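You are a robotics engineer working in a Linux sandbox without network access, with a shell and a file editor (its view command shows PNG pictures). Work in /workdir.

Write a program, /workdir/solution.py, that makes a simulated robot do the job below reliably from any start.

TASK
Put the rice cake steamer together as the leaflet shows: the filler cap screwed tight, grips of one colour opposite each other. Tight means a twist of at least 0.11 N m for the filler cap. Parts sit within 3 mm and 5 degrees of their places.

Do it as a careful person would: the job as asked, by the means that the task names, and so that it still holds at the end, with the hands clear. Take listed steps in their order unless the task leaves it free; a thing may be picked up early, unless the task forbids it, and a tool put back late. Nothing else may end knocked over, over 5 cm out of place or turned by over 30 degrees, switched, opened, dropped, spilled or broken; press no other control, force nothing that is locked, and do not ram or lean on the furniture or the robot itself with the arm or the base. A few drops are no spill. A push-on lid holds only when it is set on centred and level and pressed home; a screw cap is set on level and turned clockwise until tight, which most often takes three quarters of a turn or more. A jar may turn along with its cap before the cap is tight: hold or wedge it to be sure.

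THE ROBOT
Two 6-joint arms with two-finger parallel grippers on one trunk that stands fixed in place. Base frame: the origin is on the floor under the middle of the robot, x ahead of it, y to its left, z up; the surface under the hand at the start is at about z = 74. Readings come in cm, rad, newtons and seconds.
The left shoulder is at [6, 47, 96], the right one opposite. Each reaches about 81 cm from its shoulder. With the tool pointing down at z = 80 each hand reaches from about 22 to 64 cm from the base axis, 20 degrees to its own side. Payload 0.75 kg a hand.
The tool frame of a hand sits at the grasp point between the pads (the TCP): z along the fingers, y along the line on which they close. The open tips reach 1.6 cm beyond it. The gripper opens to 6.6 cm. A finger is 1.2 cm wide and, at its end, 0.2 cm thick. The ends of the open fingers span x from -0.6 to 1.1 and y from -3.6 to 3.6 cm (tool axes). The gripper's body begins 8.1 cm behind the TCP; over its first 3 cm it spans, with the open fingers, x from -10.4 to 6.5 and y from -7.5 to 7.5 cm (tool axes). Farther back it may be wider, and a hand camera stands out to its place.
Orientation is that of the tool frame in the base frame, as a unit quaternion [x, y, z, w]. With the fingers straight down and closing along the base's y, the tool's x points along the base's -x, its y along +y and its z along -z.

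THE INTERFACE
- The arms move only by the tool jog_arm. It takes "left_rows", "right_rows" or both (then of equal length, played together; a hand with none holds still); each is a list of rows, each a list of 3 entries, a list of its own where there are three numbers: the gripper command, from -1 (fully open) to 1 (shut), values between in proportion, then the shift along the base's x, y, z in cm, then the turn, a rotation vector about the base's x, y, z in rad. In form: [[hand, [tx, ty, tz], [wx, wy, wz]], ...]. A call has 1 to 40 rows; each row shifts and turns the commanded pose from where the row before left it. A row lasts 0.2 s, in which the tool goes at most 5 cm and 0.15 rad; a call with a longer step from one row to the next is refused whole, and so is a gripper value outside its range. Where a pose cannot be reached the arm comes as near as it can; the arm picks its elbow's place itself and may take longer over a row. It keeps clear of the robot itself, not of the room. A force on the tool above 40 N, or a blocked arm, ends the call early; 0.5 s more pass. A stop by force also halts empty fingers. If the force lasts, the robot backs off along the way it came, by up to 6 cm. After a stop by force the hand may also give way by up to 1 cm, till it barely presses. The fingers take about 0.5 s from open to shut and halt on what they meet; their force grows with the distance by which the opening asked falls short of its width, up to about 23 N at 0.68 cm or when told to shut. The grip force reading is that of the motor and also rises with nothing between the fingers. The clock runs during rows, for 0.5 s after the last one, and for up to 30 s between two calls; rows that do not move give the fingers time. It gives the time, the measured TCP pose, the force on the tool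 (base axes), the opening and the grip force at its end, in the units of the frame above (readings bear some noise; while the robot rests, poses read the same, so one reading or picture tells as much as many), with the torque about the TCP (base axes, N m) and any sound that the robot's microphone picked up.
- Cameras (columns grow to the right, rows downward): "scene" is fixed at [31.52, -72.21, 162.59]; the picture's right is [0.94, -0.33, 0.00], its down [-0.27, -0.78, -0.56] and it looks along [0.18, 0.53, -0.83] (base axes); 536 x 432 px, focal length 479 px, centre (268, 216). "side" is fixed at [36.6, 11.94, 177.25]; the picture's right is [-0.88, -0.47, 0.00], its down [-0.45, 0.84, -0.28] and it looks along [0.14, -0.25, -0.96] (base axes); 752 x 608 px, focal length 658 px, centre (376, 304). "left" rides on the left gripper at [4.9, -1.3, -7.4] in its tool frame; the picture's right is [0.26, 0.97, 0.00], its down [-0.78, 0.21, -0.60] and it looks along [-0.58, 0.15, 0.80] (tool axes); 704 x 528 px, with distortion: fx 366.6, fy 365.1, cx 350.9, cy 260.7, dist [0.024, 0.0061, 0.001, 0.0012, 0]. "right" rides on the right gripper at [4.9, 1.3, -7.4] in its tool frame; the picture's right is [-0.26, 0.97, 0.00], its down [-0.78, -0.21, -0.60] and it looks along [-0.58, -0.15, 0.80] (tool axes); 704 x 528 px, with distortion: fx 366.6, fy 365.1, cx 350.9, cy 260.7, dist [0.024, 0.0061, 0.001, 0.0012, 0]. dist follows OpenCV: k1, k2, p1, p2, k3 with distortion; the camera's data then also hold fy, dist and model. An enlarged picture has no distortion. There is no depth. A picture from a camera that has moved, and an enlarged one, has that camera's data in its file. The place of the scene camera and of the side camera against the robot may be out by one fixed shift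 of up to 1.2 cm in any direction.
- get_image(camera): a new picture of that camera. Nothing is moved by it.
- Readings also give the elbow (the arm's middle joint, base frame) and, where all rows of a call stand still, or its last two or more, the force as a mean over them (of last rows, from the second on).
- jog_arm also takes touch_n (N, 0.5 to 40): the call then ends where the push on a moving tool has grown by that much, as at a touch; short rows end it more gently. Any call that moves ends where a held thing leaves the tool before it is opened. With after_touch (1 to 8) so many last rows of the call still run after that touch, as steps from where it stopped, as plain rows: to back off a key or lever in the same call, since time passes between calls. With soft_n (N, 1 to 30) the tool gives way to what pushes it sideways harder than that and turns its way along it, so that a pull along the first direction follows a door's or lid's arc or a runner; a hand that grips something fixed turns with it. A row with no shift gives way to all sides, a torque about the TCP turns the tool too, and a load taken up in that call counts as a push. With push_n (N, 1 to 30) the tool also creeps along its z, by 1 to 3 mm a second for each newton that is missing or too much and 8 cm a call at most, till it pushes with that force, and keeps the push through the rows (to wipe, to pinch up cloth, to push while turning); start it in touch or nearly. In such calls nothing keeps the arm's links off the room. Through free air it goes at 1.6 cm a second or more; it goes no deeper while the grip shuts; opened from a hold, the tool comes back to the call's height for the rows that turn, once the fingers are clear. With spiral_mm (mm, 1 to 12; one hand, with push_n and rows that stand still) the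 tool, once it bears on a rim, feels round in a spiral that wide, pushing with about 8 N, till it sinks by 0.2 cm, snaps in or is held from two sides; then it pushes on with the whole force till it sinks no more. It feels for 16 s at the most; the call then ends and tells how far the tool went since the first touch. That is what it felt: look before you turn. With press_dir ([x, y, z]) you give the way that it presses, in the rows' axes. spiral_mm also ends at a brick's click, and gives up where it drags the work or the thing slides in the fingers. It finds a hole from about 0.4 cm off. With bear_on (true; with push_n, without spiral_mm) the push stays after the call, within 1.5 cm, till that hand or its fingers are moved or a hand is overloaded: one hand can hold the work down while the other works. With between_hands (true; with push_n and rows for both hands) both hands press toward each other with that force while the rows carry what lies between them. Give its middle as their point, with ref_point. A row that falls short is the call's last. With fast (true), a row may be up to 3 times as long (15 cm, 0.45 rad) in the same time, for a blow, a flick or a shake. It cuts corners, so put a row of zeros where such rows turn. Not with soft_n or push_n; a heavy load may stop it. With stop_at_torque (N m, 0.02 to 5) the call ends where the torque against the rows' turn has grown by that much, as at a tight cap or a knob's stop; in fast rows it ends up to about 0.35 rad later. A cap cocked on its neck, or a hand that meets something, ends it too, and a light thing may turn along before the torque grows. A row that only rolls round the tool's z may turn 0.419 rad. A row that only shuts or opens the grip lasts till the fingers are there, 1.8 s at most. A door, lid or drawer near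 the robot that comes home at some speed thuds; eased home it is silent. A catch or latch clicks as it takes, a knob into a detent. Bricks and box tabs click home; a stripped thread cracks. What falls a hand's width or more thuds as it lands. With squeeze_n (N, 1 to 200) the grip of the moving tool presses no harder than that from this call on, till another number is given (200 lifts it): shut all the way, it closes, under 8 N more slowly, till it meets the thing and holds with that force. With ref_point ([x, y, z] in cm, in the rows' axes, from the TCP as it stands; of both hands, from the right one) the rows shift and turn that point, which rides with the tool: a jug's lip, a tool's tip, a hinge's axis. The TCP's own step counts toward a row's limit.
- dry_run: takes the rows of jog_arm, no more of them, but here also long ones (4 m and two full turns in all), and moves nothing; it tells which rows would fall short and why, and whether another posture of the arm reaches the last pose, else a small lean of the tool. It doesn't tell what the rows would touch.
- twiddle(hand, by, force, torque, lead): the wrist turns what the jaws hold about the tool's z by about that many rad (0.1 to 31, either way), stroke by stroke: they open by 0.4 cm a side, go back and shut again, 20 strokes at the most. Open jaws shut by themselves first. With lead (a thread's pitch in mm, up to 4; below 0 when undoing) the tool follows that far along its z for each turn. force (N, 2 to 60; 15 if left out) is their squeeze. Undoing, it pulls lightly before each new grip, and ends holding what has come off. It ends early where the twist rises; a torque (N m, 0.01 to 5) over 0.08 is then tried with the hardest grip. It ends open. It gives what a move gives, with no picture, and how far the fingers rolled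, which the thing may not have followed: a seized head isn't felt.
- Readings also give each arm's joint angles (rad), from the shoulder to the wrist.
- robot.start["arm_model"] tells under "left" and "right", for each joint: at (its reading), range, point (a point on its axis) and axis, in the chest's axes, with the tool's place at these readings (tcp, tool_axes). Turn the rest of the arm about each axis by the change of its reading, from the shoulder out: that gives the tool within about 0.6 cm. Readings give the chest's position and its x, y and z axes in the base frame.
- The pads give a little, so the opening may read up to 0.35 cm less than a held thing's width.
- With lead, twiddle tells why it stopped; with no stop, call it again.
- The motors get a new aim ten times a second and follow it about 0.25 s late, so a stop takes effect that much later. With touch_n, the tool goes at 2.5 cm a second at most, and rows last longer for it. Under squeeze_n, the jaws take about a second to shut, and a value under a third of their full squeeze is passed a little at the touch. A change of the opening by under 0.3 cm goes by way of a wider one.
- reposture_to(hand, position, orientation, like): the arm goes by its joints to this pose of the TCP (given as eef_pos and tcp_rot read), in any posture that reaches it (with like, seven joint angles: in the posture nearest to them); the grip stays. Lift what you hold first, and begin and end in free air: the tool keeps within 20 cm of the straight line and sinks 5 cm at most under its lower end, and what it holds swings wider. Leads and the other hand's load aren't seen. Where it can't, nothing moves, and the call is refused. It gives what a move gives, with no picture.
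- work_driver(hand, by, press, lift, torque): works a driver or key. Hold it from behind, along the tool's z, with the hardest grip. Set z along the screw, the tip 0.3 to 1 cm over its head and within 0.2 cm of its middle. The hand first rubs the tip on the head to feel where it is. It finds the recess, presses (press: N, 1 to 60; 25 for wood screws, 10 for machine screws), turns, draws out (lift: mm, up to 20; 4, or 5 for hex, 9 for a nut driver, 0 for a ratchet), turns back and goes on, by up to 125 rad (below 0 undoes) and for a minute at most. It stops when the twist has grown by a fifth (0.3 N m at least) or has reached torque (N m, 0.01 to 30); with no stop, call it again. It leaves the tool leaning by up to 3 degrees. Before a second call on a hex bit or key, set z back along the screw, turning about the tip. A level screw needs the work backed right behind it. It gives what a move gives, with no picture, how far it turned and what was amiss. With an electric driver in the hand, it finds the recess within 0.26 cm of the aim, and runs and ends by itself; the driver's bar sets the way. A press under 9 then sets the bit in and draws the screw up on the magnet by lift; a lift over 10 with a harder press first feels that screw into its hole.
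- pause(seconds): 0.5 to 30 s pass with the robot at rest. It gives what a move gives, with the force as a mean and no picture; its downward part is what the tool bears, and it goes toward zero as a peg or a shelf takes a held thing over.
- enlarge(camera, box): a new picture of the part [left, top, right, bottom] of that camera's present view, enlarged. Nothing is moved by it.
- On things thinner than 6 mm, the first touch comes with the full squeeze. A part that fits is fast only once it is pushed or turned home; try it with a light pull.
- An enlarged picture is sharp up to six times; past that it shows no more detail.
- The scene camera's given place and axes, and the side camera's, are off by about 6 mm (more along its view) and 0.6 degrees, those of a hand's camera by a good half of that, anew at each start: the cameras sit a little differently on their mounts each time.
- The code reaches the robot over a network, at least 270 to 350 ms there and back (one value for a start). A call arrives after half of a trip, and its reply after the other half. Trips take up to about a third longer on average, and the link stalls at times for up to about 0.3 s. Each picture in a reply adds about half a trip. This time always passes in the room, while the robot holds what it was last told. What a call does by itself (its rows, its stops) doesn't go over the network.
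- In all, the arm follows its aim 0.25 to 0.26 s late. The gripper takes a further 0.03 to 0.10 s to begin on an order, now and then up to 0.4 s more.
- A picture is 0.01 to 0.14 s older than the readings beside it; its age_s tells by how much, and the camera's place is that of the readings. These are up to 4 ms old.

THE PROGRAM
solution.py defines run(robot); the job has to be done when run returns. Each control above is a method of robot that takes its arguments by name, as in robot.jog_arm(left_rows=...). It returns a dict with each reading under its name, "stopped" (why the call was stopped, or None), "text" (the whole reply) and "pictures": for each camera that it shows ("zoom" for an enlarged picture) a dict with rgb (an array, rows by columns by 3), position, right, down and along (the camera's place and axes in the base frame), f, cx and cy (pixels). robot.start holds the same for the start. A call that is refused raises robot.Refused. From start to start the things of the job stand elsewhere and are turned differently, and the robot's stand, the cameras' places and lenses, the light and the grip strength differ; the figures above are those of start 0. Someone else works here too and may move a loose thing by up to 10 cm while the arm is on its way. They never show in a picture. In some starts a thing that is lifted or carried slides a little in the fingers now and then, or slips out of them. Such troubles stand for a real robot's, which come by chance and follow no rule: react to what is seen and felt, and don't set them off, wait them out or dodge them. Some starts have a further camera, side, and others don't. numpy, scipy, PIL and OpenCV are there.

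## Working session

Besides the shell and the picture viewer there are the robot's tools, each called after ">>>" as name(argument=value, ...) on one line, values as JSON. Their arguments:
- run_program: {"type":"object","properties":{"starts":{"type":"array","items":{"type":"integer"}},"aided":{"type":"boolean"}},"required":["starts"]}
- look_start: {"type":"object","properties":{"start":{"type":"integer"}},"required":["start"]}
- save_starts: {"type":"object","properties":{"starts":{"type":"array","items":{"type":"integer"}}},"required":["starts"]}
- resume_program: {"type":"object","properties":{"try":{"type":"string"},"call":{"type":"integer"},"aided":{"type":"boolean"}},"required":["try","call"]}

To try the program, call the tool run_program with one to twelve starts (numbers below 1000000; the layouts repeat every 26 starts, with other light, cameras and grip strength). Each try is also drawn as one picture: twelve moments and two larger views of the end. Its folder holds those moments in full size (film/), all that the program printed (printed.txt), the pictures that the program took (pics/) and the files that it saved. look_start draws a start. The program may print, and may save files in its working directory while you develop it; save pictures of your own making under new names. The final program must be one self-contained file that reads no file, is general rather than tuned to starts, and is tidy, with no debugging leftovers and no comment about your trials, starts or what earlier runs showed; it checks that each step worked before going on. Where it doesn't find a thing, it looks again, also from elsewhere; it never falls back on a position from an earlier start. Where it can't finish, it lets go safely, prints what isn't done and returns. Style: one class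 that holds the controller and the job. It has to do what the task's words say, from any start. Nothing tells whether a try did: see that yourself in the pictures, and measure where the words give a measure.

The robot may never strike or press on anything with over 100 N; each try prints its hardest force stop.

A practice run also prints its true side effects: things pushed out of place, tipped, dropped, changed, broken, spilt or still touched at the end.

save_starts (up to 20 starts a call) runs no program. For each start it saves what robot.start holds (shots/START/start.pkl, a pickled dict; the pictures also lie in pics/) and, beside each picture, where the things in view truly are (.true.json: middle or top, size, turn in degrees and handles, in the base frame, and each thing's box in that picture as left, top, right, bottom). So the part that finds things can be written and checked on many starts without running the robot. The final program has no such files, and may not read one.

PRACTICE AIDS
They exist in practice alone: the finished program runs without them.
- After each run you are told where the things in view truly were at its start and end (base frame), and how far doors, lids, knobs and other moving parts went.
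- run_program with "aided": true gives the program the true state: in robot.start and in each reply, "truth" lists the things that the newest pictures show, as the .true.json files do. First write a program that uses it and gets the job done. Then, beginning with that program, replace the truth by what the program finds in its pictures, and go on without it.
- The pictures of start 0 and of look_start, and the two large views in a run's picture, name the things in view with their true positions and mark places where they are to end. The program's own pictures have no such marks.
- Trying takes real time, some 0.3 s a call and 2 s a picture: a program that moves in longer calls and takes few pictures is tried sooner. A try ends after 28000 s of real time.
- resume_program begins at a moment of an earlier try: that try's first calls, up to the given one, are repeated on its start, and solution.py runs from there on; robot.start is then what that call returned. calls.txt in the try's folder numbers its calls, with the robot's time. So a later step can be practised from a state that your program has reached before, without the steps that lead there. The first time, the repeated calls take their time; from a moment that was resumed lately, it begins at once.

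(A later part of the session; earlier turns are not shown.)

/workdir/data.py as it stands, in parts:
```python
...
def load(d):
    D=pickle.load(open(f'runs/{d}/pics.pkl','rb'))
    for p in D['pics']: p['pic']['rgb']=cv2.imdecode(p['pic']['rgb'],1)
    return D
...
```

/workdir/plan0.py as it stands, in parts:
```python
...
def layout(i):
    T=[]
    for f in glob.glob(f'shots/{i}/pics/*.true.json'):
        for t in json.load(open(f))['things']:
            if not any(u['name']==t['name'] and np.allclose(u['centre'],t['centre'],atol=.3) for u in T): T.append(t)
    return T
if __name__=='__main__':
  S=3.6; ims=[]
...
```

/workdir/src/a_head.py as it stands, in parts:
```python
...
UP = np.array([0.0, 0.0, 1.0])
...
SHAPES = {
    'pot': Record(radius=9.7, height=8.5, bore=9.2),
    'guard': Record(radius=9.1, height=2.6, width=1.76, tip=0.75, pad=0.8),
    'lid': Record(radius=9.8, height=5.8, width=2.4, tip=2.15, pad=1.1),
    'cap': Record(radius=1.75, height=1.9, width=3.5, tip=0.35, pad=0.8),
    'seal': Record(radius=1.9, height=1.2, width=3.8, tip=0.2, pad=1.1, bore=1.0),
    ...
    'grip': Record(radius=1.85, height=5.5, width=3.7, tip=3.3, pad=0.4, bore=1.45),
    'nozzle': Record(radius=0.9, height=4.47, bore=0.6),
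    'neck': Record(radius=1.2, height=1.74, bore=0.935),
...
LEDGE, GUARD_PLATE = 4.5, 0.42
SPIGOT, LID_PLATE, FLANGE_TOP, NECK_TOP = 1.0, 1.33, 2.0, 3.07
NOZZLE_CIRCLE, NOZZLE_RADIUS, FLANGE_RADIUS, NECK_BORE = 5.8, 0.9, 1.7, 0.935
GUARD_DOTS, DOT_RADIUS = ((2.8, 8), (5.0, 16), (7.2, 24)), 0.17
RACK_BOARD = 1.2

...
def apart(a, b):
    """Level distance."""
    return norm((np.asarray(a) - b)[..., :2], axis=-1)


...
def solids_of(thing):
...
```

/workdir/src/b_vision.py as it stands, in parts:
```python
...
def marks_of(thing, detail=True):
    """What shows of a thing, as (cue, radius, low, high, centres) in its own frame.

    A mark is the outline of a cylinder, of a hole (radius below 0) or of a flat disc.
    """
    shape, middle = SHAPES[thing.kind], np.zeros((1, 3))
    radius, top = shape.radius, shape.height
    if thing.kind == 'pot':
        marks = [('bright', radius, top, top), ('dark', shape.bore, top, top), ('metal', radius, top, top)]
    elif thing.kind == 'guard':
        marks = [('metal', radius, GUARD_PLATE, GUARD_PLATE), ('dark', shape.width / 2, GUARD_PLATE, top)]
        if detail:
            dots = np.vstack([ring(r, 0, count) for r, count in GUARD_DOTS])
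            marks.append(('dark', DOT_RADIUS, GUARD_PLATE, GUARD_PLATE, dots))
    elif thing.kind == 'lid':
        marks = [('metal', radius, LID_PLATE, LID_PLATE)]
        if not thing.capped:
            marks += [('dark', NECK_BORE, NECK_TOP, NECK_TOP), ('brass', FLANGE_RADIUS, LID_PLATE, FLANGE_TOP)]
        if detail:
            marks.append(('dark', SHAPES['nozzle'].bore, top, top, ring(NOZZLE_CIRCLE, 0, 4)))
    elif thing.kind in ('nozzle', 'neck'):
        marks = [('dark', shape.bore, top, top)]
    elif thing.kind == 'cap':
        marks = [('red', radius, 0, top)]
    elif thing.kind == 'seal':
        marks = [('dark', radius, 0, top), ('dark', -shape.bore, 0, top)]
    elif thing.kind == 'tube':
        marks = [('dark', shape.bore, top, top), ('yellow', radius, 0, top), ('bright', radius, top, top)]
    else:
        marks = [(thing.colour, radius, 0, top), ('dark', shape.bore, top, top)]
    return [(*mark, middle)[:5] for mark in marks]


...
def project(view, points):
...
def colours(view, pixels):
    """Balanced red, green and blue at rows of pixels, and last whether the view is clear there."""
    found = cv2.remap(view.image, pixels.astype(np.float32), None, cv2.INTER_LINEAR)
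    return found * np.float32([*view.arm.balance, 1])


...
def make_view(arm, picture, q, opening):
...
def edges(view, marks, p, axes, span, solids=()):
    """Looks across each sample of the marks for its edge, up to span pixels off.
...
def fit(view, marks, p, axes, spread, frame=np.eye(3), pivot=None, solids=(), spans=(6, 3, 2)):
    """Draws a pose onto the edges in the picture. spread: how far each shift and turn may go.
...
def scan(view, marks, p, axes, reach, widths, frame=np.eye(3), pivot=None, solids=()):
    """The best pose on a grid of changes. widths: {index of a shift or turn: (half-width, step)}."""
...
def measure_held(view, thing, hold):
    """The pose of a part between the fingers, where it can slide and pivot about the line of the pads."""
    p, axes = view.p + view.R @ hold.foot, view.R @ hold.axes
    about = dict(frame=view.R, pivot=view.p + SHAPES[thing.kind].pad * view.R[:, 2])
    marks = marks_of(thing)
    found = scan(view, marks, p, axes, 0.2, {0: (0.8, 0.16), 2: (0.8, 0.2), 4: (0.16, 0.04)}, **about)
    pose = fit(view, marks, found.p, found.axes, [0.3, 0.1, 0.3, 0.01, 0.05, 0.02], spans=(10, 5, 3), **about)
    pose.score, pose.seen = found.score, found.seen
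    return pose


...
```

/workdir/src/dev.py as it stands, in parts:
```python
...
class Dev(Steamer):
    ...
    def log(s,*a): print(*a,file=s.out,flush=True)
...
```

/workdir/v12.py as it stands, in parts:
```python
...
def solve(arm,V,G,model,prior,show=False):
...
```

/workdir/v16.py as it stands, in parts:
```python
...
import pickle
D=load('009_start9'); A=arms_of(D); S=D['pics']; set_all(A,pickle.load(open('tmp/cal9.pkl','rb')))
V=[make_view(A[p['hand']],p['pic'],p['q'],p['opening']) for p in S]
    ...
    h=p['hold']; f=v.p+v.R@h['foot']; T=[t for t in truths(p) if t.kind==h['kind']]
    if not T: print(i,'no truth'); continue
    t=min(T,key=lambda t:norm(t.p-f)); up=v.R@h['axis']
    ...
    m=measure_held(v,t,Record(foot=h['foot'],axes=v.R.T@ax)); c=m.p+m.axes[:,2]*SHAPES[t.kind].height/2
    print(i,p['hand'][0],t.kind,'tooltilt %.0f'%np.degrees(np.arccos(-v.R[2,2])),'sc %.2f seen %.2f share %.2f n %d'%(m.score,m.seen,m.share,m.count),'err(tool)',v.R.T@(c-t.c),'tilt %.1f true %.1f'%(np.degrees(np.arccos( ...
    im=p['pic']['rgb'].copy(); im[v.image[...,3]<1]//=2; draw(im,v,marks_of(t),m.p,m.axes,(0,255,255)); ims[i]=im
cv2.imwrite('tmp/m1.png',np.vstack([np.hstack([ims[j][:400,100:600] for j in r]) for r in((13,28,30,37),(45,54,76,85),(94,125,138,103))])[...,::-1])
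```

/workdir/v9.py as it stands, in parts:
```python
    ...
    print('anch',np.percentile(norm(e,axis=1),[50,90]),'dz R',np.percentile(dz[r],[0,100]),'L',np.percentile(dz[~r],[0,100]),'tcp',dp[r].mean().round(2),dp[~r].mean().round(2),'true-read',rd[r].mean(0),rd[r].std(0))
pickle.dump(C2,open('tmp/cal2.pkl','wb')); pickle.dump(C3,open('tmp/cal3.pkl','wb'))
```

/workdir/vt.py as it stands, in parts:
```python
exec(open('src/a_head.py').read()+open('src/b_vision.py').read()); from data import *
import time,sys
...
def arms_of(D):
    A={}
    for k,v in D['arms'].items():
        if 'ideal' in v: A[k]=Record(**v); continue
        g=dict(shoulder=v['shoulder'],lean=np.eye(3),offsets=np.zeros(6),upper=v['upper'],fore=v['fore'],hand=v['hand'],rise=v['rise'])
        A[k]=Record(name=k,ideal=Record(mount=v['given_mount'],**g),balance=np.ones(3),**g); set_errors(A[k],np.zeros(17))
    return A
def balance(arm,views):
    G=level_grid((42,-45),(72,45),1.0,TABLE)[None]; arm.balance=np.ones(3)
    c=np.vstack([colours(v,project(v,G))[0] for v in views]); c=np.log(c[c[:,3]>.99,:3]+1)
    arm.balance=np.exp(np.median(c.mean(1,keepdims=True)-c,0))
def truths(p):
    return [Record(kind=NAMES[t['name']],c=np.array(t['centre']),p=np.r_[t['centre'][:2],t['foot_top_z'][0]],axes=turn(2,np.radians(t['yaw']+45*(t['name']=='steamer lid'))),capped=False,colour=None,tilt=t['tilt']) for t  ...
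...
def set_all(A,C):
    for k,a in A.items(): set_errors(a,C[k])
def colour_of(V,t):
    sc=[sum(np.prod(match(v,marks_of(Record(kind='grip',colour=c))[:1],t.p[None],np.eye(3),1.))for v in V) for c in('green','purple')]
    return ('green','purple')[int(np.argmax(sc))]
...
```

View /workdir/tmp/m1.png

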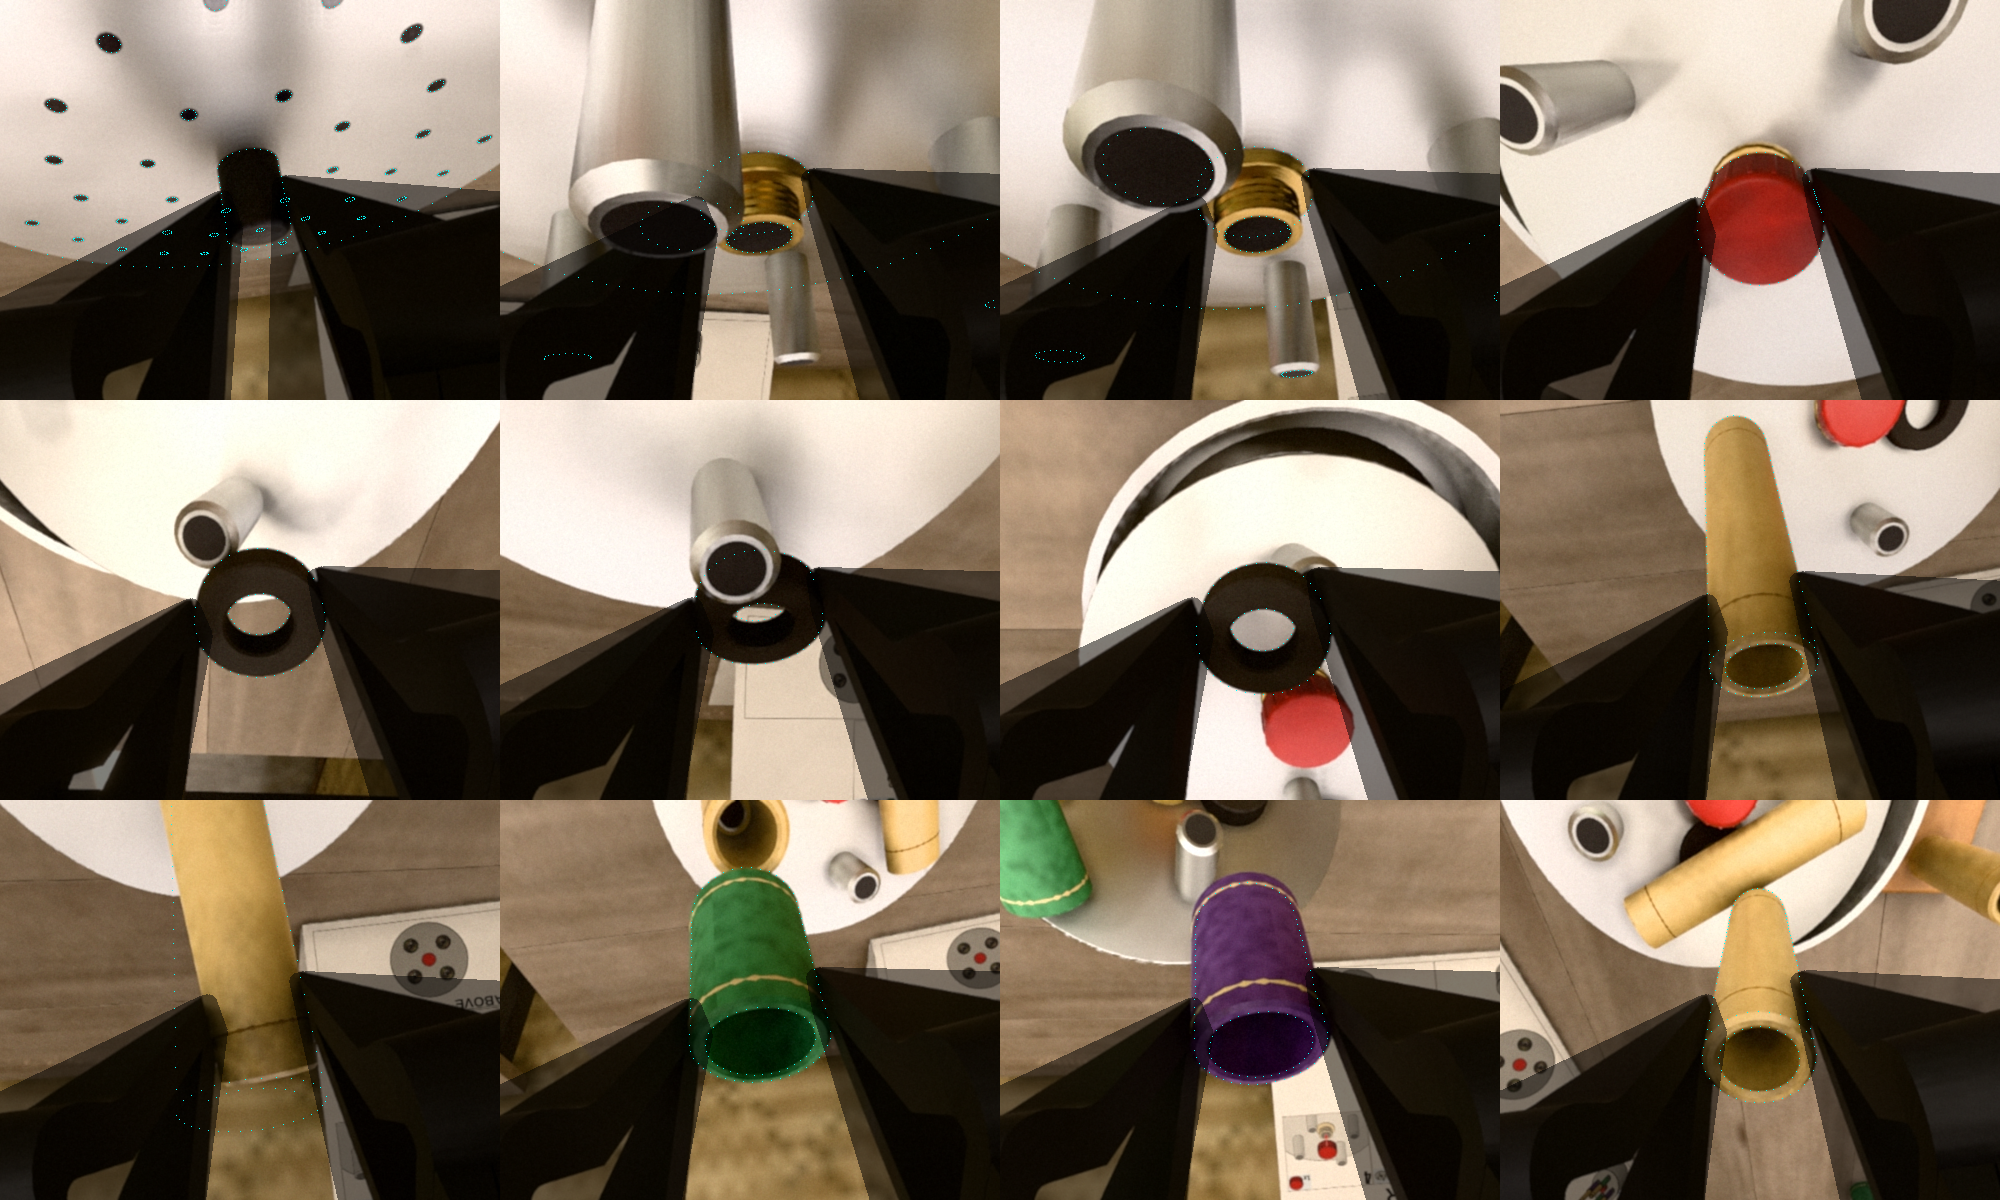

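```bash
cd /workdir; cat > v17.py <<'E'
exec(open('vt.py').read())
import pickle
OBS={}
def collect(v,t,sol,held):
    marks=marks_of(t)
    if held and t.kind in('cap','tube','grip'): v.image[...,3]=1
    m=fit(v,marks,t.p,t.axes,[.05,.05,.03,.004,.004,.01*(t.kind in('lid','guard'))],solids=sol,spans=(6,4))
    if m.share<.5: return
    rows=[]
    for k,mark in enumerate(marks):
        P,N,X,H=edges(v,[mark],m.p,m.axes,4,sol); P,N,X=P[H],N[H],X[H]
        if not len(P): continue
        c=mark[4][apart(P[:,None],mark[4][None]).argmin(1)]; out=(P-c)*[1,1,0]/abs(mark[1]); W=t.p+P@m.axes.T
        r=((X-project(v,W))*N).sum(1); J=lambda d:((project(v,W+1e-3*d)-project(v,W))*N).sum(1)/1e-3
        lev=np.where(abs(P[:,2]-mark[3])<1e-6,2,np.where(abs(P[:,2]-mark[2])<1e-6,0,1))
        rows.append(np.c_[r,np.full(len(r),k),lev,J(out@m.axes.T),J(UP),J(np.eye(3)[0]),J(np.eye(3)[1]),J(np.cross([1,0,0],W-t.c)),J(np.cross([0,1,0],W-t.c)),J(c@m.axes.T*[1,1,0]/5.8)])
    OBS.setdefault(t.kind,[]).append((np.vstack(rows),held))
def go(d,C):
    D=load(d); A=arms_of(D); S=D['pics']; set_all(A,C)
    V=[make_view(A[p['hand']],p['pic'],p['q'],p['opening']) for p in S]
    for a in A.values(): balance(a,[v for v,p in zip(V,S) if v.arm is a and not p['hold']])
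    for v,p in zip(V,S):
        T=truths(p)
        if not p['tag'].startswith(('hold','locate','near','cal')): continue
        for t in T:
            held=bool(p['hold']) and p['hold']['kind']==t.kind and norm(t.p-v.p-v.R@p['hold']['foot'])<1.5
            if t.tilt>held or norm(t.p-v.eye)>(38 if t.kind in('pot','lid','guard') else 28) or (p['hold'] and not held): continue
            t.p=t.c-UP*SHAPES[t.kind].height/2 if held else t.p
            if t.kind=='grip': t.colour=colour_of([v],t)
            collect(v,t,[] if held else [s for u in T if u is not t for s in solids_of(u)[:2]],held)
C3=pickle.load(open('tmp/cal3.pkl','rb')); go('009_start9',pickle.load(open('tmp/cal9.pkl','rb')))
for d in SUR: go(d,C3[d])
pickle.dump(OBS,open('tmp/obs.pkl','wb'))
E
cat > v18.py <<'E'
exec(open('vt.py').read())
import pickle
OBS=pickle.load(open('tmp/obs.pkl','rb'))
for kind,L in OBS.items():
    groups=sorted({(int(a),int(b)) for R,h in L for a,b in R[:,1:3]}); n=2*len(groups)+1; x=np.zeros(n); E=[np.zeros(len(R)) for R,h in L]
    for it in range(8):
        Hs=np.eye(n)/.2**2; g=np.zeros(n); keep=[]
        for (R,h),e in zip(L,E):
            A=np.zeros((len(R),n)); A[:,-1]=R[:,9]
            for j,(a,b) in enumerate(groups): s=(R[:,1]==a)&(R[:,2]==b); A[s,2*j]=R[s,3]; A[s,2*j+1]=R[s,4]*(b!=1)
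            B=R[:,[5,6,4,7,8]]; w=1/(1+(e/.7)**2)*min(1,40/len(R)); Pb=np.diag(1/np.array([.07,.07,.05,.012 if h else .003,.012 if h else .003])**2)
            K=np.linalg.inv(B.T*w@B+Pb); W=np.diag(w)-(w[:,None]*B)@K@(B.T*w)
            Hs+=A.T@W@A; g+=A.T@W@R[:,0]; keep.append((A,B,K,w))
        x=np.linalg.solve(Hs,g); E=[(lambda r:r-B@K@(B.T*w)@r)(R[:,0]-A@x) for (R,h),(A,B,K,w) in zip(L,keep)]
    sd=np.sqrt(np.diag(np.linalg.inv(Hs))); marks=marks_of(Record(kind=kind,colour='green',capped=False)); print(kind,len(L),'held',sum(h for R,h in L),'circle %.3f'%x[-1])
    Ra=np.vstack([R for R,h in L]); Ea=np.concatenate(E)
    for j,(a,b) in enumerate(groups):
        s=(Ra[:,1]==a)&(Ra[:,2]==b); print('   ',marks[a][:4],['low','side','high'][b],'n',s.sum(),'dr %.3f±%.3f dz %.3f±%.3f'%(x[2*j],sd[2*j],x[2*j+1],sd[2*j+1]),'res',np.percentile(Ea[s],[10,25,50,75,90]))
E
time python v17.py; python v18.py
```

```text
guard 72 held 3 circle 0.004
    ('metal', 9.1, 0.42, 0.42) high n 4331 dr 0.001±0.006 dz -0.014±0.016 res [-0.27 -0.14 -0.    0.12  0.26]
    ('dark', 0.88, 0.42, 2.6) low n 902 dr -0.016±0.016 dz -0.035±0.030 res [-0.35 -0.22 -0.05  0.11  0.27]
    ('dark', 0.88, 0.42, 2.6) side n 1425 dr -0.005±0.007 dz 0.000±0.200 res [-0.29 -0.18 -0.04  0.08  0.23]
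    ('dark', 0.88, 0.42, 2.6) high n 902 dr -0.036±0.018 dz -0.091±0.035 res [-0.31 -0.19 -0.03  0.13  0.34]
    ('dark', 0.17, 0.42, 0.42) high n 34149 dr 0.005±0.002 dz 0.008±0.013 res [-0.34 -0.18 -0.05  0.1   0.27]
tube 19 held 8 circle 0.000
    ('dark', 1.0, 12.0, 12.0) high n 442 dr -0.016±0.004 dz -0.029±0.026 res [-0.32 -0.16 -0.03  0.14  0.29]
    ('yellow', 1.4, 0, 12.0) low n 154 dr -0.023±0.019 dz 0.061±0.112 res [-2.07 -0.38 -0.05  0.32  0.62]
    ('yellow', 1.4, 0, 12.0) side n 596 dr 0.001±0.005 dz 0.000±0.200 res [-1.73 -0.3   0.06  0.33  0.56]
    ('yellow', 1.4, 0, 12.0) high n 203 dr 0.005±0.008 dz -0.070±0.029 res [-3.46 -0.94 -0.02  0.27  0.73]
    ('bright', 1.4, 12.0, 12.0) high n 475 dr -0.003±0.005 dz -0.026±0.026 res [-2.11 -0.25 -0.01  0.25  0.98]
lid 32 held 2 circle 0.004
    ('metal', 9.8, 1.33, 1.33) high n 1995 dr -0.019±0.008 dz 0.019±0.019 res [-0.29 -0.16 -0.    0.13  0.3 ]
    ('dark', 0.935, 3.07, 3.07) high n 903 dr 0.002±0.005 dz 0.021±0.018 res [-0.27 -0.13 -0.03  0.1   0.24]
    ('brass', 1.7, 1.33, 2.0) low n 544 dr -0.060±0.016 dz 0.068±0.038 res [-1.18 -0.27 -0.01  0.2   0.44]
    ('brass', 1.7, 1.33, 2.0) high n 497 dr -0.124±0.024 dz 0.403±0.060 res [-1.54 -0.88  0.34  1.34  1.98]
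    ('dark', 0.6, 5.8, 5.8) high n 2483 dr 0.015±0.003 dz 0.013±0.016 res [-0.36 -0.21 -0.01  0.32  0.71]
grip 30 held 12 circle 0.000
    ('green', 1.85, 0, 5.5) low n 282 dr -0.022±0.012 dz 0.117±0.028 res [-0.74 -0.36  0.02  0.3   0.6 ]
    ('green', 1.85, 0, 5.5) side n 768 dr 0.009±0.003 dz 0.000±0.200 res [-2.61 -0.68  0.    0.25  0.51]
    ('green', 1.85, 0, 5.5) high n 640 dr 0.002±0.006 dz -0.000±0.014 res [-1.   -0.36  0.02  0.39  0.81]
    ('dark', 1.45, 5.5, 5.5) high n 1011 dr 0.002±0.003 dz -0.020±0.014 res [-0.61 -0.31 -0.06  0.13  0.36]
pot 24 held 0 circle 0.000
    ('bright', 9.7, 8.5, 8.5) high n 1118 dr 0.096±0.009 dz 0.013±0.020 res [-0.3  -0.13  0.01  0.18  0.37]
    ('dark', 9.2, 8.5, 8.5) high n 1147 dr 0.065±0.009 dz 0.001±0.020 res [-1.16 -0.43 -0.1   0.16  0.39]
    ('metal', 9.7, 8.5, 8.5) high n 1096 dr 0.096±0.009 dz 0.013±0.020 res [-0.31 -0.14  0.    0.16  0.34]
seal 11 held 3 circle 0.000
    ('dark', 1.9, 0, 1.2) low n 183 dr -0.013±0.009 dz 0.133±0.033 res [-0.34 -0.16  0.01  0.16  0.66]
    ('dark', 1.9, 0, 1.2) high n 201 dr -0.006±0.009 dz -0.025±0.030 res [-0.35 -0.17 -0.02  0.17  0.64]
    ('dark', -1.0, 0, 1.2) low n 126 dr -0.003±0.013 dz 0.138±0.036 res [-0.24 -0.15 -0.01  0.17  0.27]
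    ('dark', -1.0, 0, 1.2) high n 74 dr -0.025±0.015 dz -0.042±0.036 res [-0.32 -0.15  0.06  0.31  0.63]
cap 1 held 0 circle 0.000
    ('red', 1.75, 0, 1.9) low n 15 dr -0.049±0.037 dz -0.000±0.164 res [-0.39 -0.15  0.03  0.16  0.3 ]
    ('red', 1.75, 0, 1.9) side n 20 dr 0.001±0.019 dz 0.000±0.200 res [-0.47 -0.13  0.03  0.17  0.25]
    ('red', 1.75, 0, 1.9) high n 24 dr -0.013±0.026 dz -0.004±0.134 res [-0.72 -0.32  0.04  0.25  0.71]
real	0m12.794s
user	0m11.172s
sys	0m1.801s
```

```bash
cd /workdir; python - <<'E'
s=open('src/a_head.py').read()
s=s.replace("Record(radius=9.7, height=8.5, bore=9.2)","Record(radius=9.8, height=8.5, bore=9.27)").replace("height=4.47, bore=0.6)","height=4.47, bore=0.615)")
s=s.replace("5.8, 0.9, 1.7, 0.935","5.8, 0.9, 1.66, 0.935").replace("RACK_BOARD = 1.2","RACK_BOARD, CHAMFER = 1.2, 0.12")
open('src/a_head.py','w').write(s)
s=open('src/b_vision.py').read()
s=s.replace("shape.width / 2, GUARD_PLATE, top)]","shape.width / 2, GUARD_PLATE, top - CHAMFER)]")
s=s.replace("[('dark', radius, 0, top), ('dark', -shape.bore, 0, top)]","[('dark', radius, CHAMFER, top), ('dark', -shape.bore, CHAMFER, top)]")
s=s.replace("('yellow', radius, 0, top)","('yellow', radius, CHAMFER, top)").replace("(thing.colour, radius, 0, top)","(thing.colour, radius, CHAMFER, top)").replace("('red', radius, 0, top)","('red', radius, CHAMFER / 2, top)")
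s=s.replace('''    marks = marks_of(thing)
    found = scan(view, marks, p, axes, 0.2, {0: (0.8, 0.16), 2: (0.8, 0.2), 4: (0.16, 0.04)}, **about)
    pose = fit(view, marks, found.p, found.axes, [0.3, 0.1, 0.3, 0.01, 0.05, 0.02], spans=(10, 5, 3), **about)
    pose.score, pose.seen = found.score, found.seen
    return pose
''','''    marks, spread = marks_of(thing), [0.2, 0.08, 0.15, 0.005, 0.03, 0.02]
    if thing.kind in ('cap', 'tube', 'grip'):
        view = Record(**{**vars(view), 'image': np.dstack([view.image[..., :3], np.ones_like(view.image[..., 3])])})
    found = scan(view, marks, p, axes, 0.15, {0: (0.8, 0.16), 2: (0.8, 0.2), 4: (0.16, 0.04)}, **about)
    kept, slid = (fit(view, marks, *start, spread, spans=(12, 6, 3), **about)
                  for start in ((p, axes), (found.p, found.axes)))
    return slid if slid.count > 1.1 * kept.count + 2 else kept
''')
open('src/b_vision.py','w').write(s)
s=open('v16.py').read().replace("'sc %.2f seen %.2f share %.2f n %d'%(m.score,m.seen,m.share,m.count)","'share %.2f n %d'%(m.share,m.count)").replace("if not T:","if not T or i in(70,71,149,150,151,93,94):").replace("print(i,'no truth'); ","").replace("(94,125,138,103)","(111,125,137,132)")
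open('v16.py','w').write(s)
E
python v16.py | cut -c1-110
```

```text
13 r guard tooltilt 36 share 0.84 n 305 err(tool) [ 0.07 -0.01 -0.09] tilt 0.7 true 0.0 y 0.02 0.14s
14 r guard tooltilt 36 share 0.81 n 294 err(tool) [-0.02  0.04 -0.03] tilt 0.2 true 0.0 y 0.02 0.10s
15 r guard tooltilt 36 share 0.82 n 295 err(tool) [-0.11 -0.03 -0.04] tilt 0.1 true 0.0 y 0.02 0.10s
24 l lid tooltilt 28 share 0.60 n 53 err(tool) [ 0.01 -0.01 -0.06] tilt 0.4 true 0.0 y 0.03 0.04s
25 l lid tooltilt 29 share 0.62 n 56 err(tool) [-0.09  0.01 -0.13] tilt 0.5 true 0.0 y 0.03 0.04s
28 r lid tooltilt 27 share 0.33 n 27 err(tool) [ 0.09 -0.01 -0.23] tilt 2.5 true 4.0 y -0.05 0.04s
29 r lid tooltilt 28 share 0.40 n 34 err(tool) [-0.11  0.01 -0.16] tilt 0.9 true 4.0 y -0.06 0.04s
30 r lid tooltilt 28 share 0.39 n 46 err(tool) [-0.03 -0.02 -0.14] tilt 3.2 true 5.0 y -0.09 0.04s
35 r cap tooltilt 1 share 0.56 n 33 err(tool) [-0.1  -0.08  0.14] tilt 0.7 true 1.0 y 0.00 0.02s
36 r cap tooltilt 1 share 0.51 n 30 err(tool) [-0.16 -0.01  0.22] tilt 1.0 true 1.0 y 0.01 0.02s
37 r cap tooltilt 1 share 0.53 n 31 err(tool) [-0.16 -0.04  0.32] tilt 1.8 true 4.0 y 0.01 0.02s
43 r seal tooltilt 0 share 1.00 n 51 err(tool) [-0.09 -0.03  0.06] tilt 0.8 true 0.0 y 0.01 0.03s
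44 r seal tooltilt 0 share 1.00 n 51 err(tool) [-0.14  0.05  0.26] tilt 0.8 true 0.0 y 0.00 0.03s
45 r seal tooltilt 2 share 0.98 n 50 err(tool) [-0.17 -0.04  0.16] tilt 1.9 true 2.0 y 0.00 0.03s
52 r seal tooltilt 20 share 1.00 n 44 err(tool) [ 0.02 -0.01  0.17] tilt 0.6 true 0.0 y 0.01 0.03s
53 r seal tooltilt 21 share 0.98 n 44 err(tool) [-0.02 -0.06  0.15] tilt 1.4 true 1.0 y 0.00 0.03s
54 r seal tooltilt 21 share 0.73 n 33 err(tool) [-0.07 -0.03  0.15] tilt 2.0 true 2.0 y -0.00 0.03s
61 r seal tooltilt 20 share 0.96 n 44 err(tool) [-0.05  0.01  0.1 ] tilt 0.3 true 1.0 y 0.03 0.02s
62 r seal tooltilt 19 share 0.54 n 22 err(tool) [ 0.31 -0.05 -0.58] tilt 7.9 true 4.0 y -0.08 0.02s
63 r seal tooltilt 20 share 0.93 n 42 err(tool) [-0.18 -0.04  0.21] tilt 2.9 true 3.0 y -0.00 0.03s
74 r seal tooltilt 1 share 0.88 n 44 err(tool) [-0.19 -0.03  0.33] tilt 4.9 true 2.0 y 0.02 0.03s
75 r seal tooltilt 1 share 1.00 n 50 err(tool) [-0.1  -0.04  0.07] tilt 2.6 true 3.0 y 0.04 0.03s
76 r seal tooltilt 1 share 0.94 n 47 err(tool) [-0.09  0.03  0.08] tilt 2.5 true 3.0 y 0.04 0.03s
83 r tube tooltilt 10 share 0.69 n 104 err(tool) [0.06 0.02 0.05] tilt 0.7 true 0.0 y 0.02 0.04s
84 r tube tooltilt 10 share 0.74 n 111 err(tool) [-0.06 -0.1   0.17] tilt 7.3 true 7.0 y -0.05 0.04s
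85 r tube tooltilt 12 share 0.73 n 110 err(tool) [-0.03 -0.06  0.17] tilt 5.5 true 5.0 y -0.04 0.04s
92 r tube tooltilt 20 share 0.63 n 90 err(tool) [0.06 0.04 0.06] tilt 0.7 true 0.0 y 0.05 0.04s
101 r tube tooltilt 0 share 0.71 n 106 err(tool) [-0.01  0.02  0.11] tilt 0.7 true 1.0 y 0.06 0.04s
102 r tube tooltilt 1 share 0.79 n 118 err(tool) [-0.05 -0.11  0.11] tilt 1.1 true 1.0 y 0.06 0.04s
103 r tube tooltilt 0 share 0.73 n 110 err(tool) [-0.04 -0.    0.04] tilt 0.7 true 1.0 y 0.06 0.04s
110 r tube tooltilt 1 share 0.73 n 110 err(tool) [-0.02  0.01  0.04] tilt 0.7 true 1.0 y 0.04 0.04s
111 r tube tooltilt 0 share 0.63 n 94 err(tool) [-0.13 -0.01  0.14] tilt 0.8 true 1.0 y 0.06 0.04s
112 r tube tooltilt 0 share 0.51 n 76 err(tool) [-0.1  -0.01  0.14] tilt 0.7 true 1.0 y 0.03 0.04s
119 l grip tooltilt 33 share 0.61 n 67 err(tool) [ 0.14  0.06 -0.18] tilt 0.1 true 0.0 y 0.00 0.03s
120 l grip tooltilt 33 share 0.64 n 70 err(tool) [ 0.01  0.09 -0.02] tilt 0.4 true 0.0 y 0.01 0.03s
123 r grip tooltilt 19 share 0.88 n 97 err(tool) [0.09 0.01 0.03] tilt 0.4 true 0.0 y 0.02 0.03s
124 r grip tooltilt 20 share 0.87 n 96 err(tool) [-0.1  -0.07  0.12] tilt 0.6 true 0.0 y 0.02 0.03s
125 r grip tooltilt 20 share 0.90 n 99 err(tool) [-0.11  0.01  0.13] tilt 0.9 true 0.0 y 0.03 0.03s
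132 l grip tooltilt 37 share 0.54 n 59 err(tool) [ 0.05  0.01 -0.12] tilt 6.4 true 4.0 y 0.03 0.03s
133 l grip tooltilt 36 share 0.34 n 37 err(tool) [ 0.24 -0.02 -0.12] tilt 12.0 true 1.0 y 0.04 0.04s
136 r grip tooltilt 20 share 0.85 n 94 err(tool) [ 0.05 -0.06  0.03] tilt 0.3 true 0.0 y 0.02 0.05s
137 r grip tooltilt 20 share 0.84 n 92 err(tool) [-0.05 -0.04  0.06] tilt 0.2 true 0.0 y 0.02 0.05s
138 r grip tooltilt 20 share 0.81 n 89 err(tool) [-0.04 -0.04  0.05] tilt 0.1 true 0.0 y 0.02 0.04s
145 l grip tooltilt 36 share 0.61 n 67 err(tool) [ 0.13 -0.07 -0.12] tilt 1.0 true 1.0 y 0.03 0.04s
146 l grip tooltilt 36 share 0.65 n 71 err(tool) [-0.09  0.   -0.06] tilt 1.0 true 1.0 y 0.03 0.04s
158 l grip tooltilt 33 share 0.55 n 61 err(tool) [ 0.07 -0.12 -0.21] tilt 0.4 true 0.0 y 0.01 0.04s
159 l grip tooltilt 37 share 0.31 n 30 err(tool) [ 0.62 -0.26 -0.68] tilt 2.0 true 4.0 y -0.29 0.05s
162 r grip tooltilt 20 share 0.77 n 85 err(tool) [ 0.05 -0.    0.  ] tilt 0.3 true 0.0 y 0.01 0.04s
163 r grip tooltilt 20 share 0.75 n 82 err(tool) [-0.19 -0.06 -0.03] tilt 0.3 true 0.0 y 0.02 0.03s
164 r grip tooltilt 19 share 0.71 n 78 err(tool) [-0.1   0.03  0.12] tilt 0.1 true 0.0 y 0.01 0.04s
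```

View /workdir/tmp/m1.png

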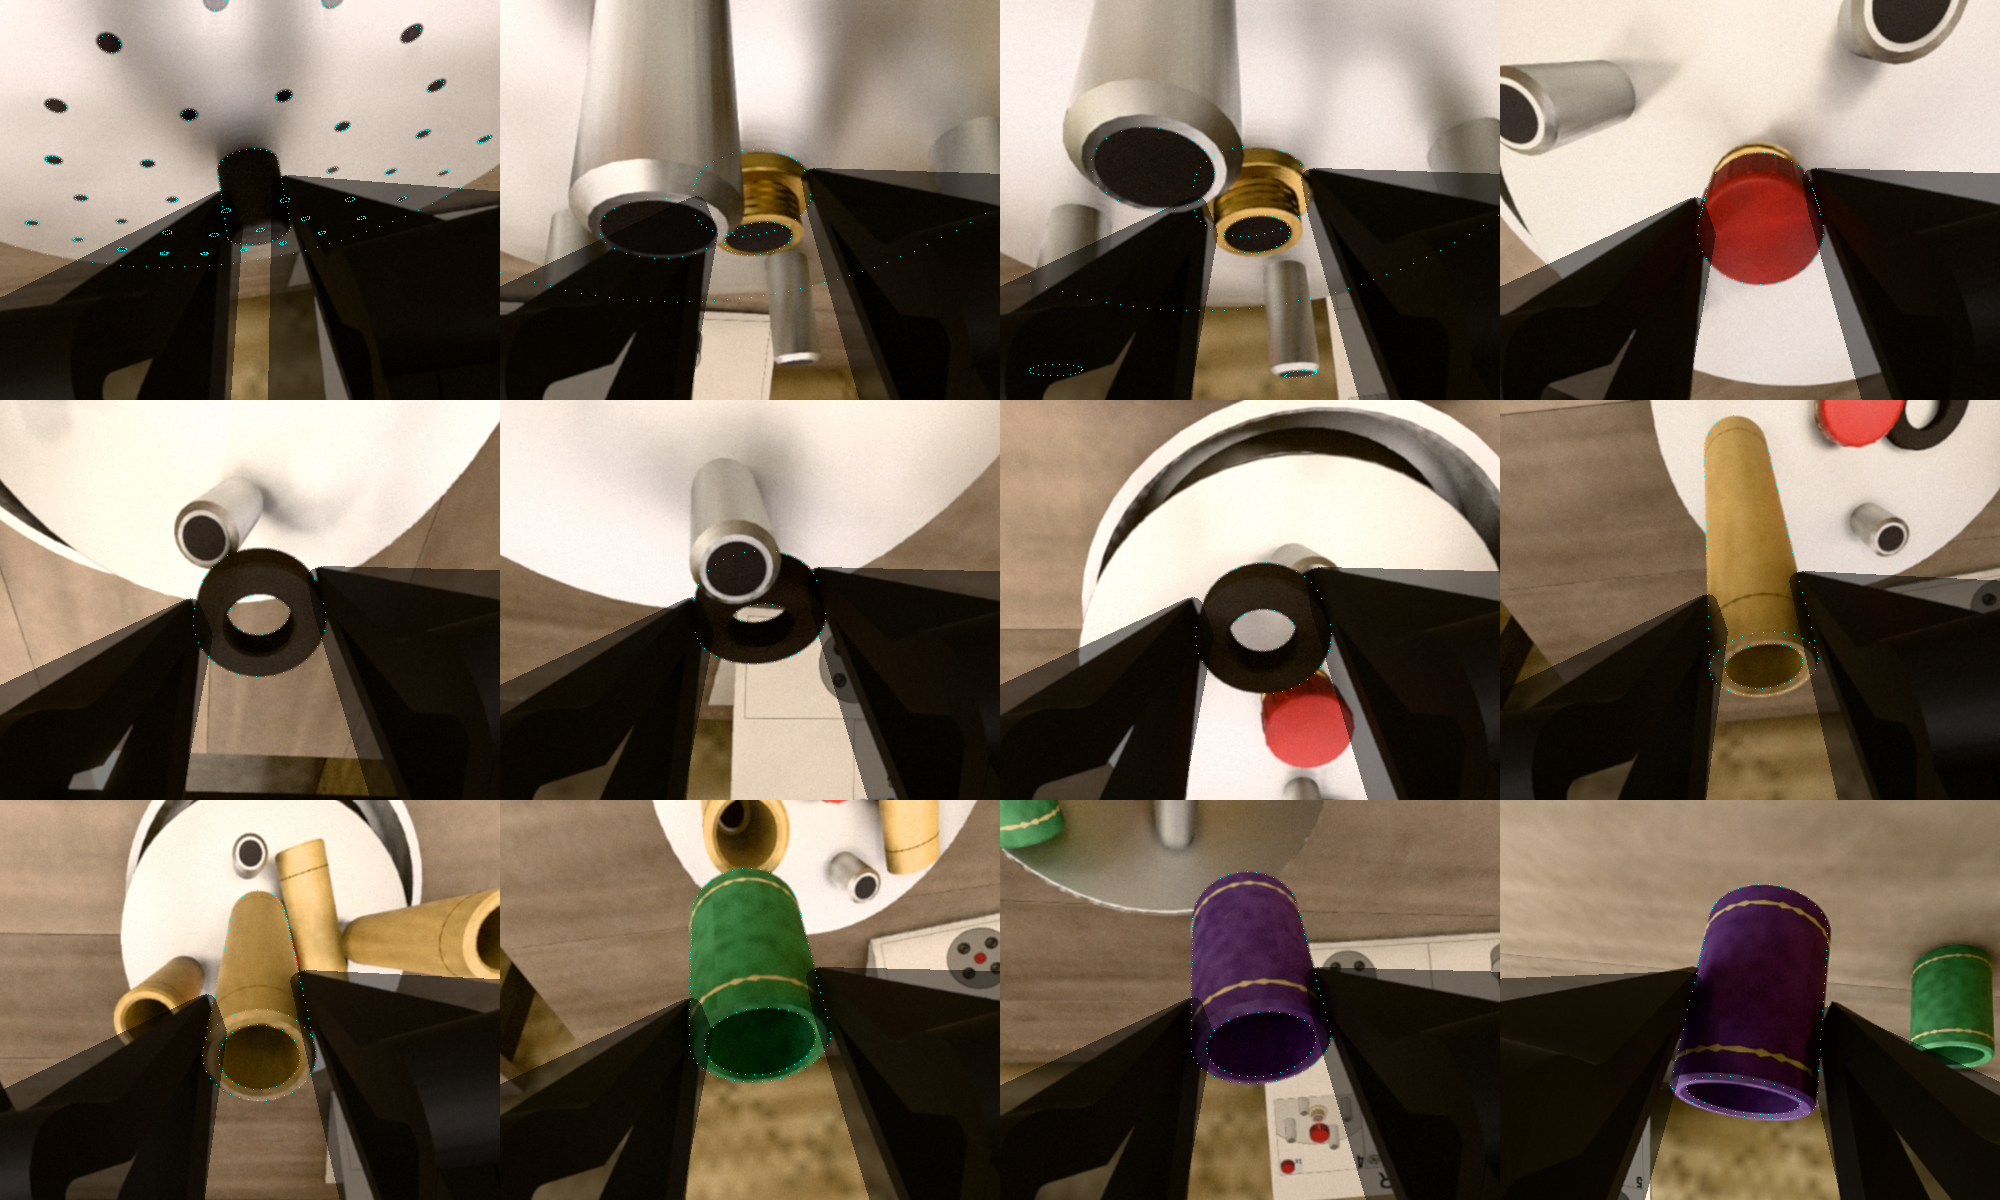

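```bash
cd /workdir; sed -n 1,25p plan0.py | cut -c1-220; cat > lay.py <<'E'
exec(open('vt.py').read())
import json,glob,pickle
def layout(i):
    T={}
    for f in glob.glob(f'shots/{i}/pics/*.true.json'):
        J=json.load(open(f)); J=J if isinstance(J,list) else J.get('things',J)
        for t in J: T[(t['name'],*np.round(t['centre'][:2]))]=t
    L=truths(dict(truth=list(T.values())))
    for n,t in enumerate([t for t in L if t.kind=='grip']): t.colour=('green','purple')[n%2]
    return L
def canvas(things,extra=()):
    im=np.full((300,620,3),255,np.uint8); P=lambda p:(int(310-p[1]*4),int(360-p[0]*4))
    for y in(-47,47):
        for r in(47,55,65,75): cv2.circle(im,P((6,y)),r*4,(215,215,215),1)
    col=dict(pot=(90,90,90),guard=(200,150,0),lid=(0,150,200),cap=(0,0,255),seal=(0,0,0),tube=(0,200,230),grip=(0,150,0))
    for t in things: cv2.circle(im,P(t.p),int(SHAPES[t.kind].radius*4),col[t.kind],2)
    return im,P
if __name__=='__main__':
    ims=[]
    for i in range(12):
        im,P=canvas(layout(i)); cv2.putText(im,f'{i} n={len(layout(i))}',(5,20),0,.6,(0,0,0)); ims.append(im)
    cv2.imwrite('tmp/m1.png',np.vstack([np.hstack(ims[k:k+3]) for k in range(0,12,3)]))
E
python lay.py
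```

```text
import json,numpy as np,cv2,glob
def layout(i):
    T=[]
    for f in glob.glob(f'shots/{i}/pics/*.true.json'):
        for t in json.load(open(f))['things']:
            if not any(u['name']==t['name'] and np.allclose(u['centre'],t['centre'],atol=.3) for u in T): T.append(t)
    return T
if __name__=='__main__':
  S=3.6; ims=[]
  for i in range(13):
    im=np.full((int(70*S),int(135*S),3),255,np.uint8)
    px=lambda x,y:(int((62-y)*S),int((92-x)*S))
    for sy in(47,-47):
        for r,c in((47,(220,220,220)),(55,(150,150,255)),(69,(150,220,150))): cv2.circle(im,px(6,sy),int(r*S),c,1)
    for t in layout(i):
        c={'steamer pot':(0,0,0),'splash guard':(200,120,0),'steamer lid':(0,160,200),'rubber seal':(60,60,60),'bamboo tube':(0,200,230),'woven grip':(0,160,0),'filler cap':(0,0,255)}[t['name']]
        cv2.circle(im,px(*t['centre'][:2]),int(t['size'][0]/2*S),c,-1 if t['size'][0]<5 else 2)
    cv2.putText(im,str(i),(5,20),0,.7,(0,0,0)); cv2.rectangle(im,(0,0),im.shape[1::-1],(0,0,0))
    for x in(30,40): cv2.line(im,px(x,62),px(x,-73),(230,230,230))
    ims.append(im)
  ims+=[ims[0]*0+255]*2
  cv2.imwrite('tmp/lay.png',np.vstack([np.hstack(ims[k:k+3]) for k in range(0,15,3)]))
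```

View /workdir/tmp/m1.png

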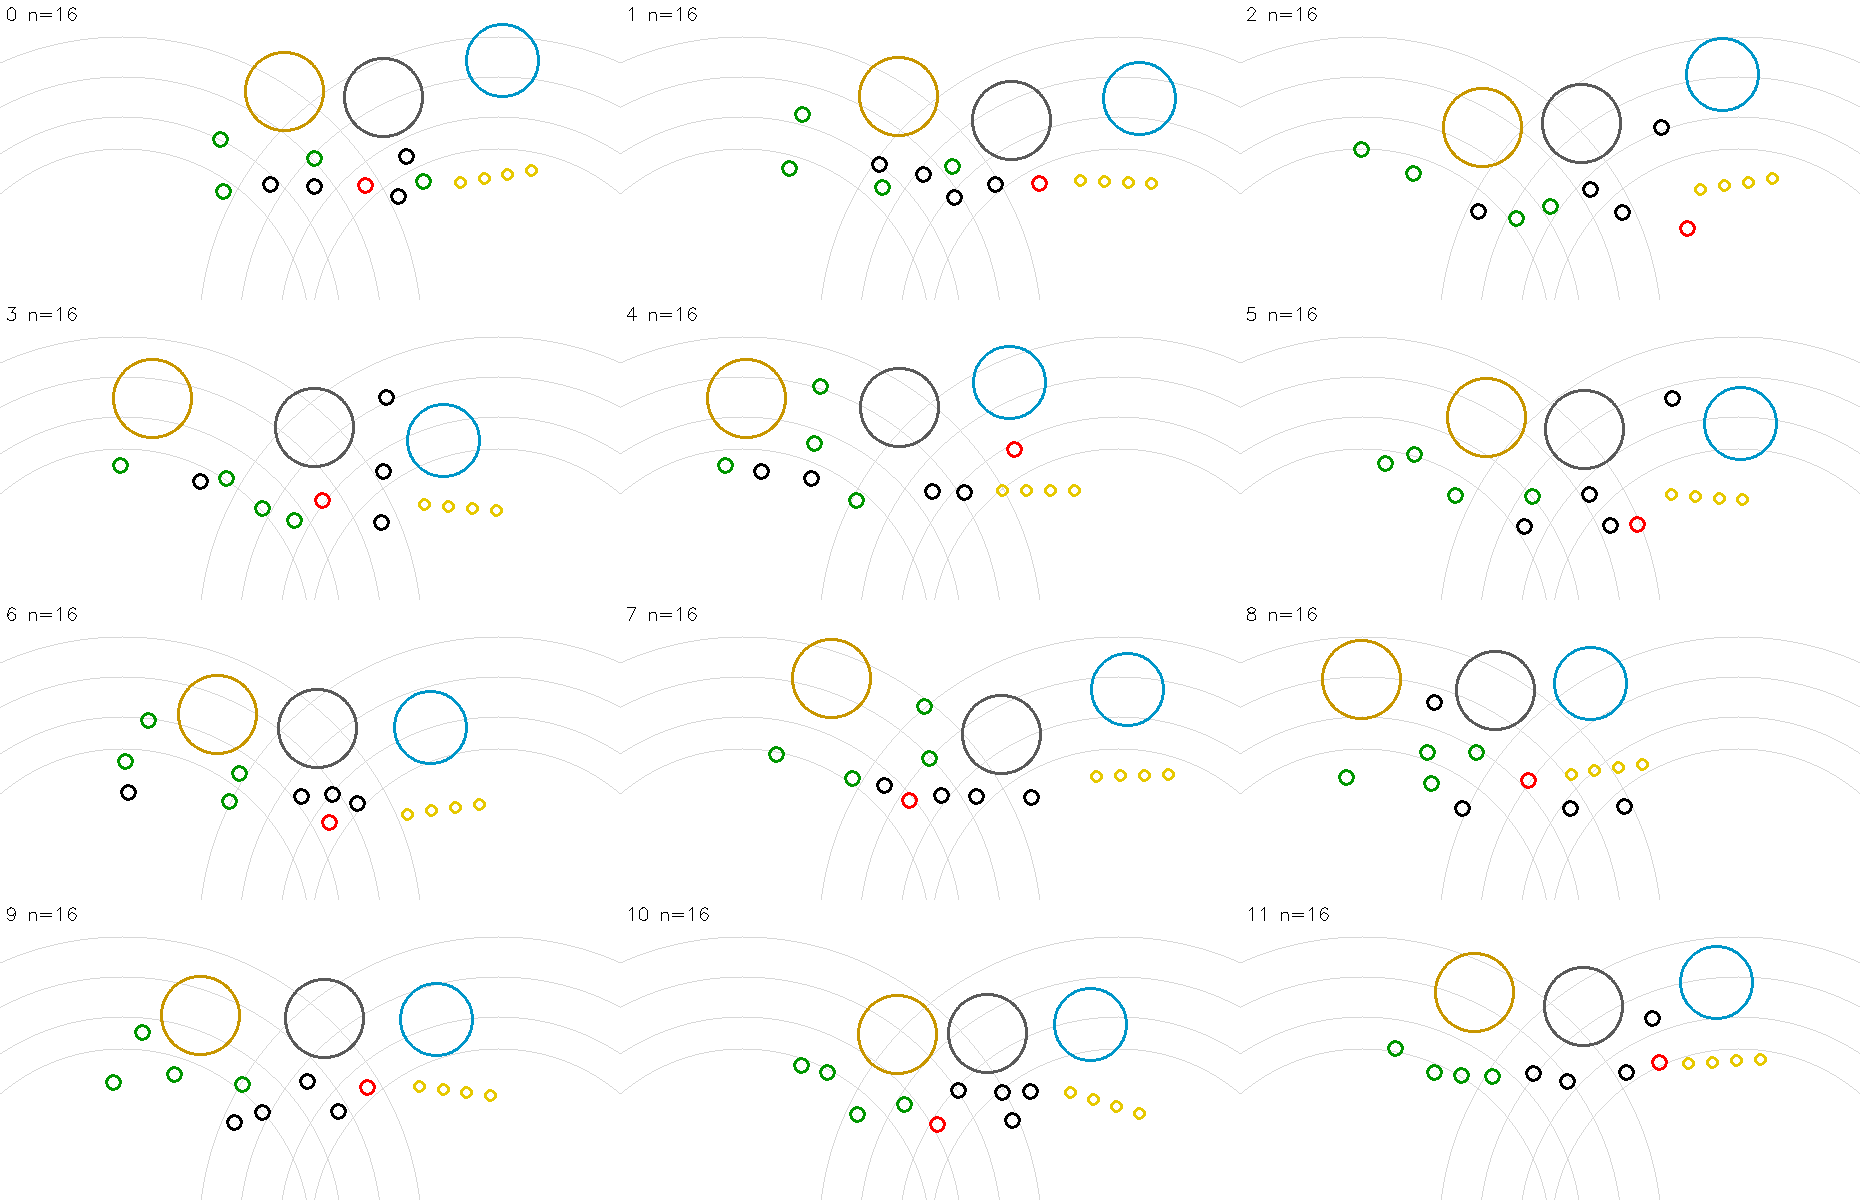

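```bash
cd /workdir; cat > v19.py <<'E'
exec(open('vt.py').read())
import pickle,warnings; warnings.simplefilter('ignore')
C2=pickle.load(open('tmp/cal2.pkl','rb')); ims=[]
for d in SUR:
    D=load(d); A=arms_of(D); set_all(A,C2[d]); S=[p for p in D['pics'] if p['tag']=='survey']
    V=[make_view(A[p['hand']],p['pic'],p['q'],6.6) for p in S]
    for a in A.values(): balance(a,[v for v in V if v.arm is a])
    x,y=np.meshgrid(np.arange(90,20,-.5),np.arange(80,-95,-.5),indexing='ij'); G=np.stack([x,y,0*x+74],-1)
    C=np.array([colours(v,project(v,G)) for v in V]); ok=(C[...,3]>.99)&np.array([apart(G,v.eye)<55 for v in V])
    L=np.log(C[...,:3]+8); ch=norm(L-L.mean(-1,keepdims=True),axis=-1); ch[~ok]=np.nan; C[~ok]=np.nan
    m=np.nan_to_num(np.nanmedian(C[...,:3],0)); f=np.nan_to_num(np.nanmedian(ch,0),nan=1)
    ims.append(np.vstack([m,np.repeat(np.clip(255-f*1700,0,255)[...,None],3,2)]).clip(0,255).astype(np.uint8))
cv2.imwrite('tmp/m1.png',np.vstack([np.hstack(ims[:5]),np.hstack(ims[5:])])[...,::-1])
E
python v19.py
```

```text
(no output)
```

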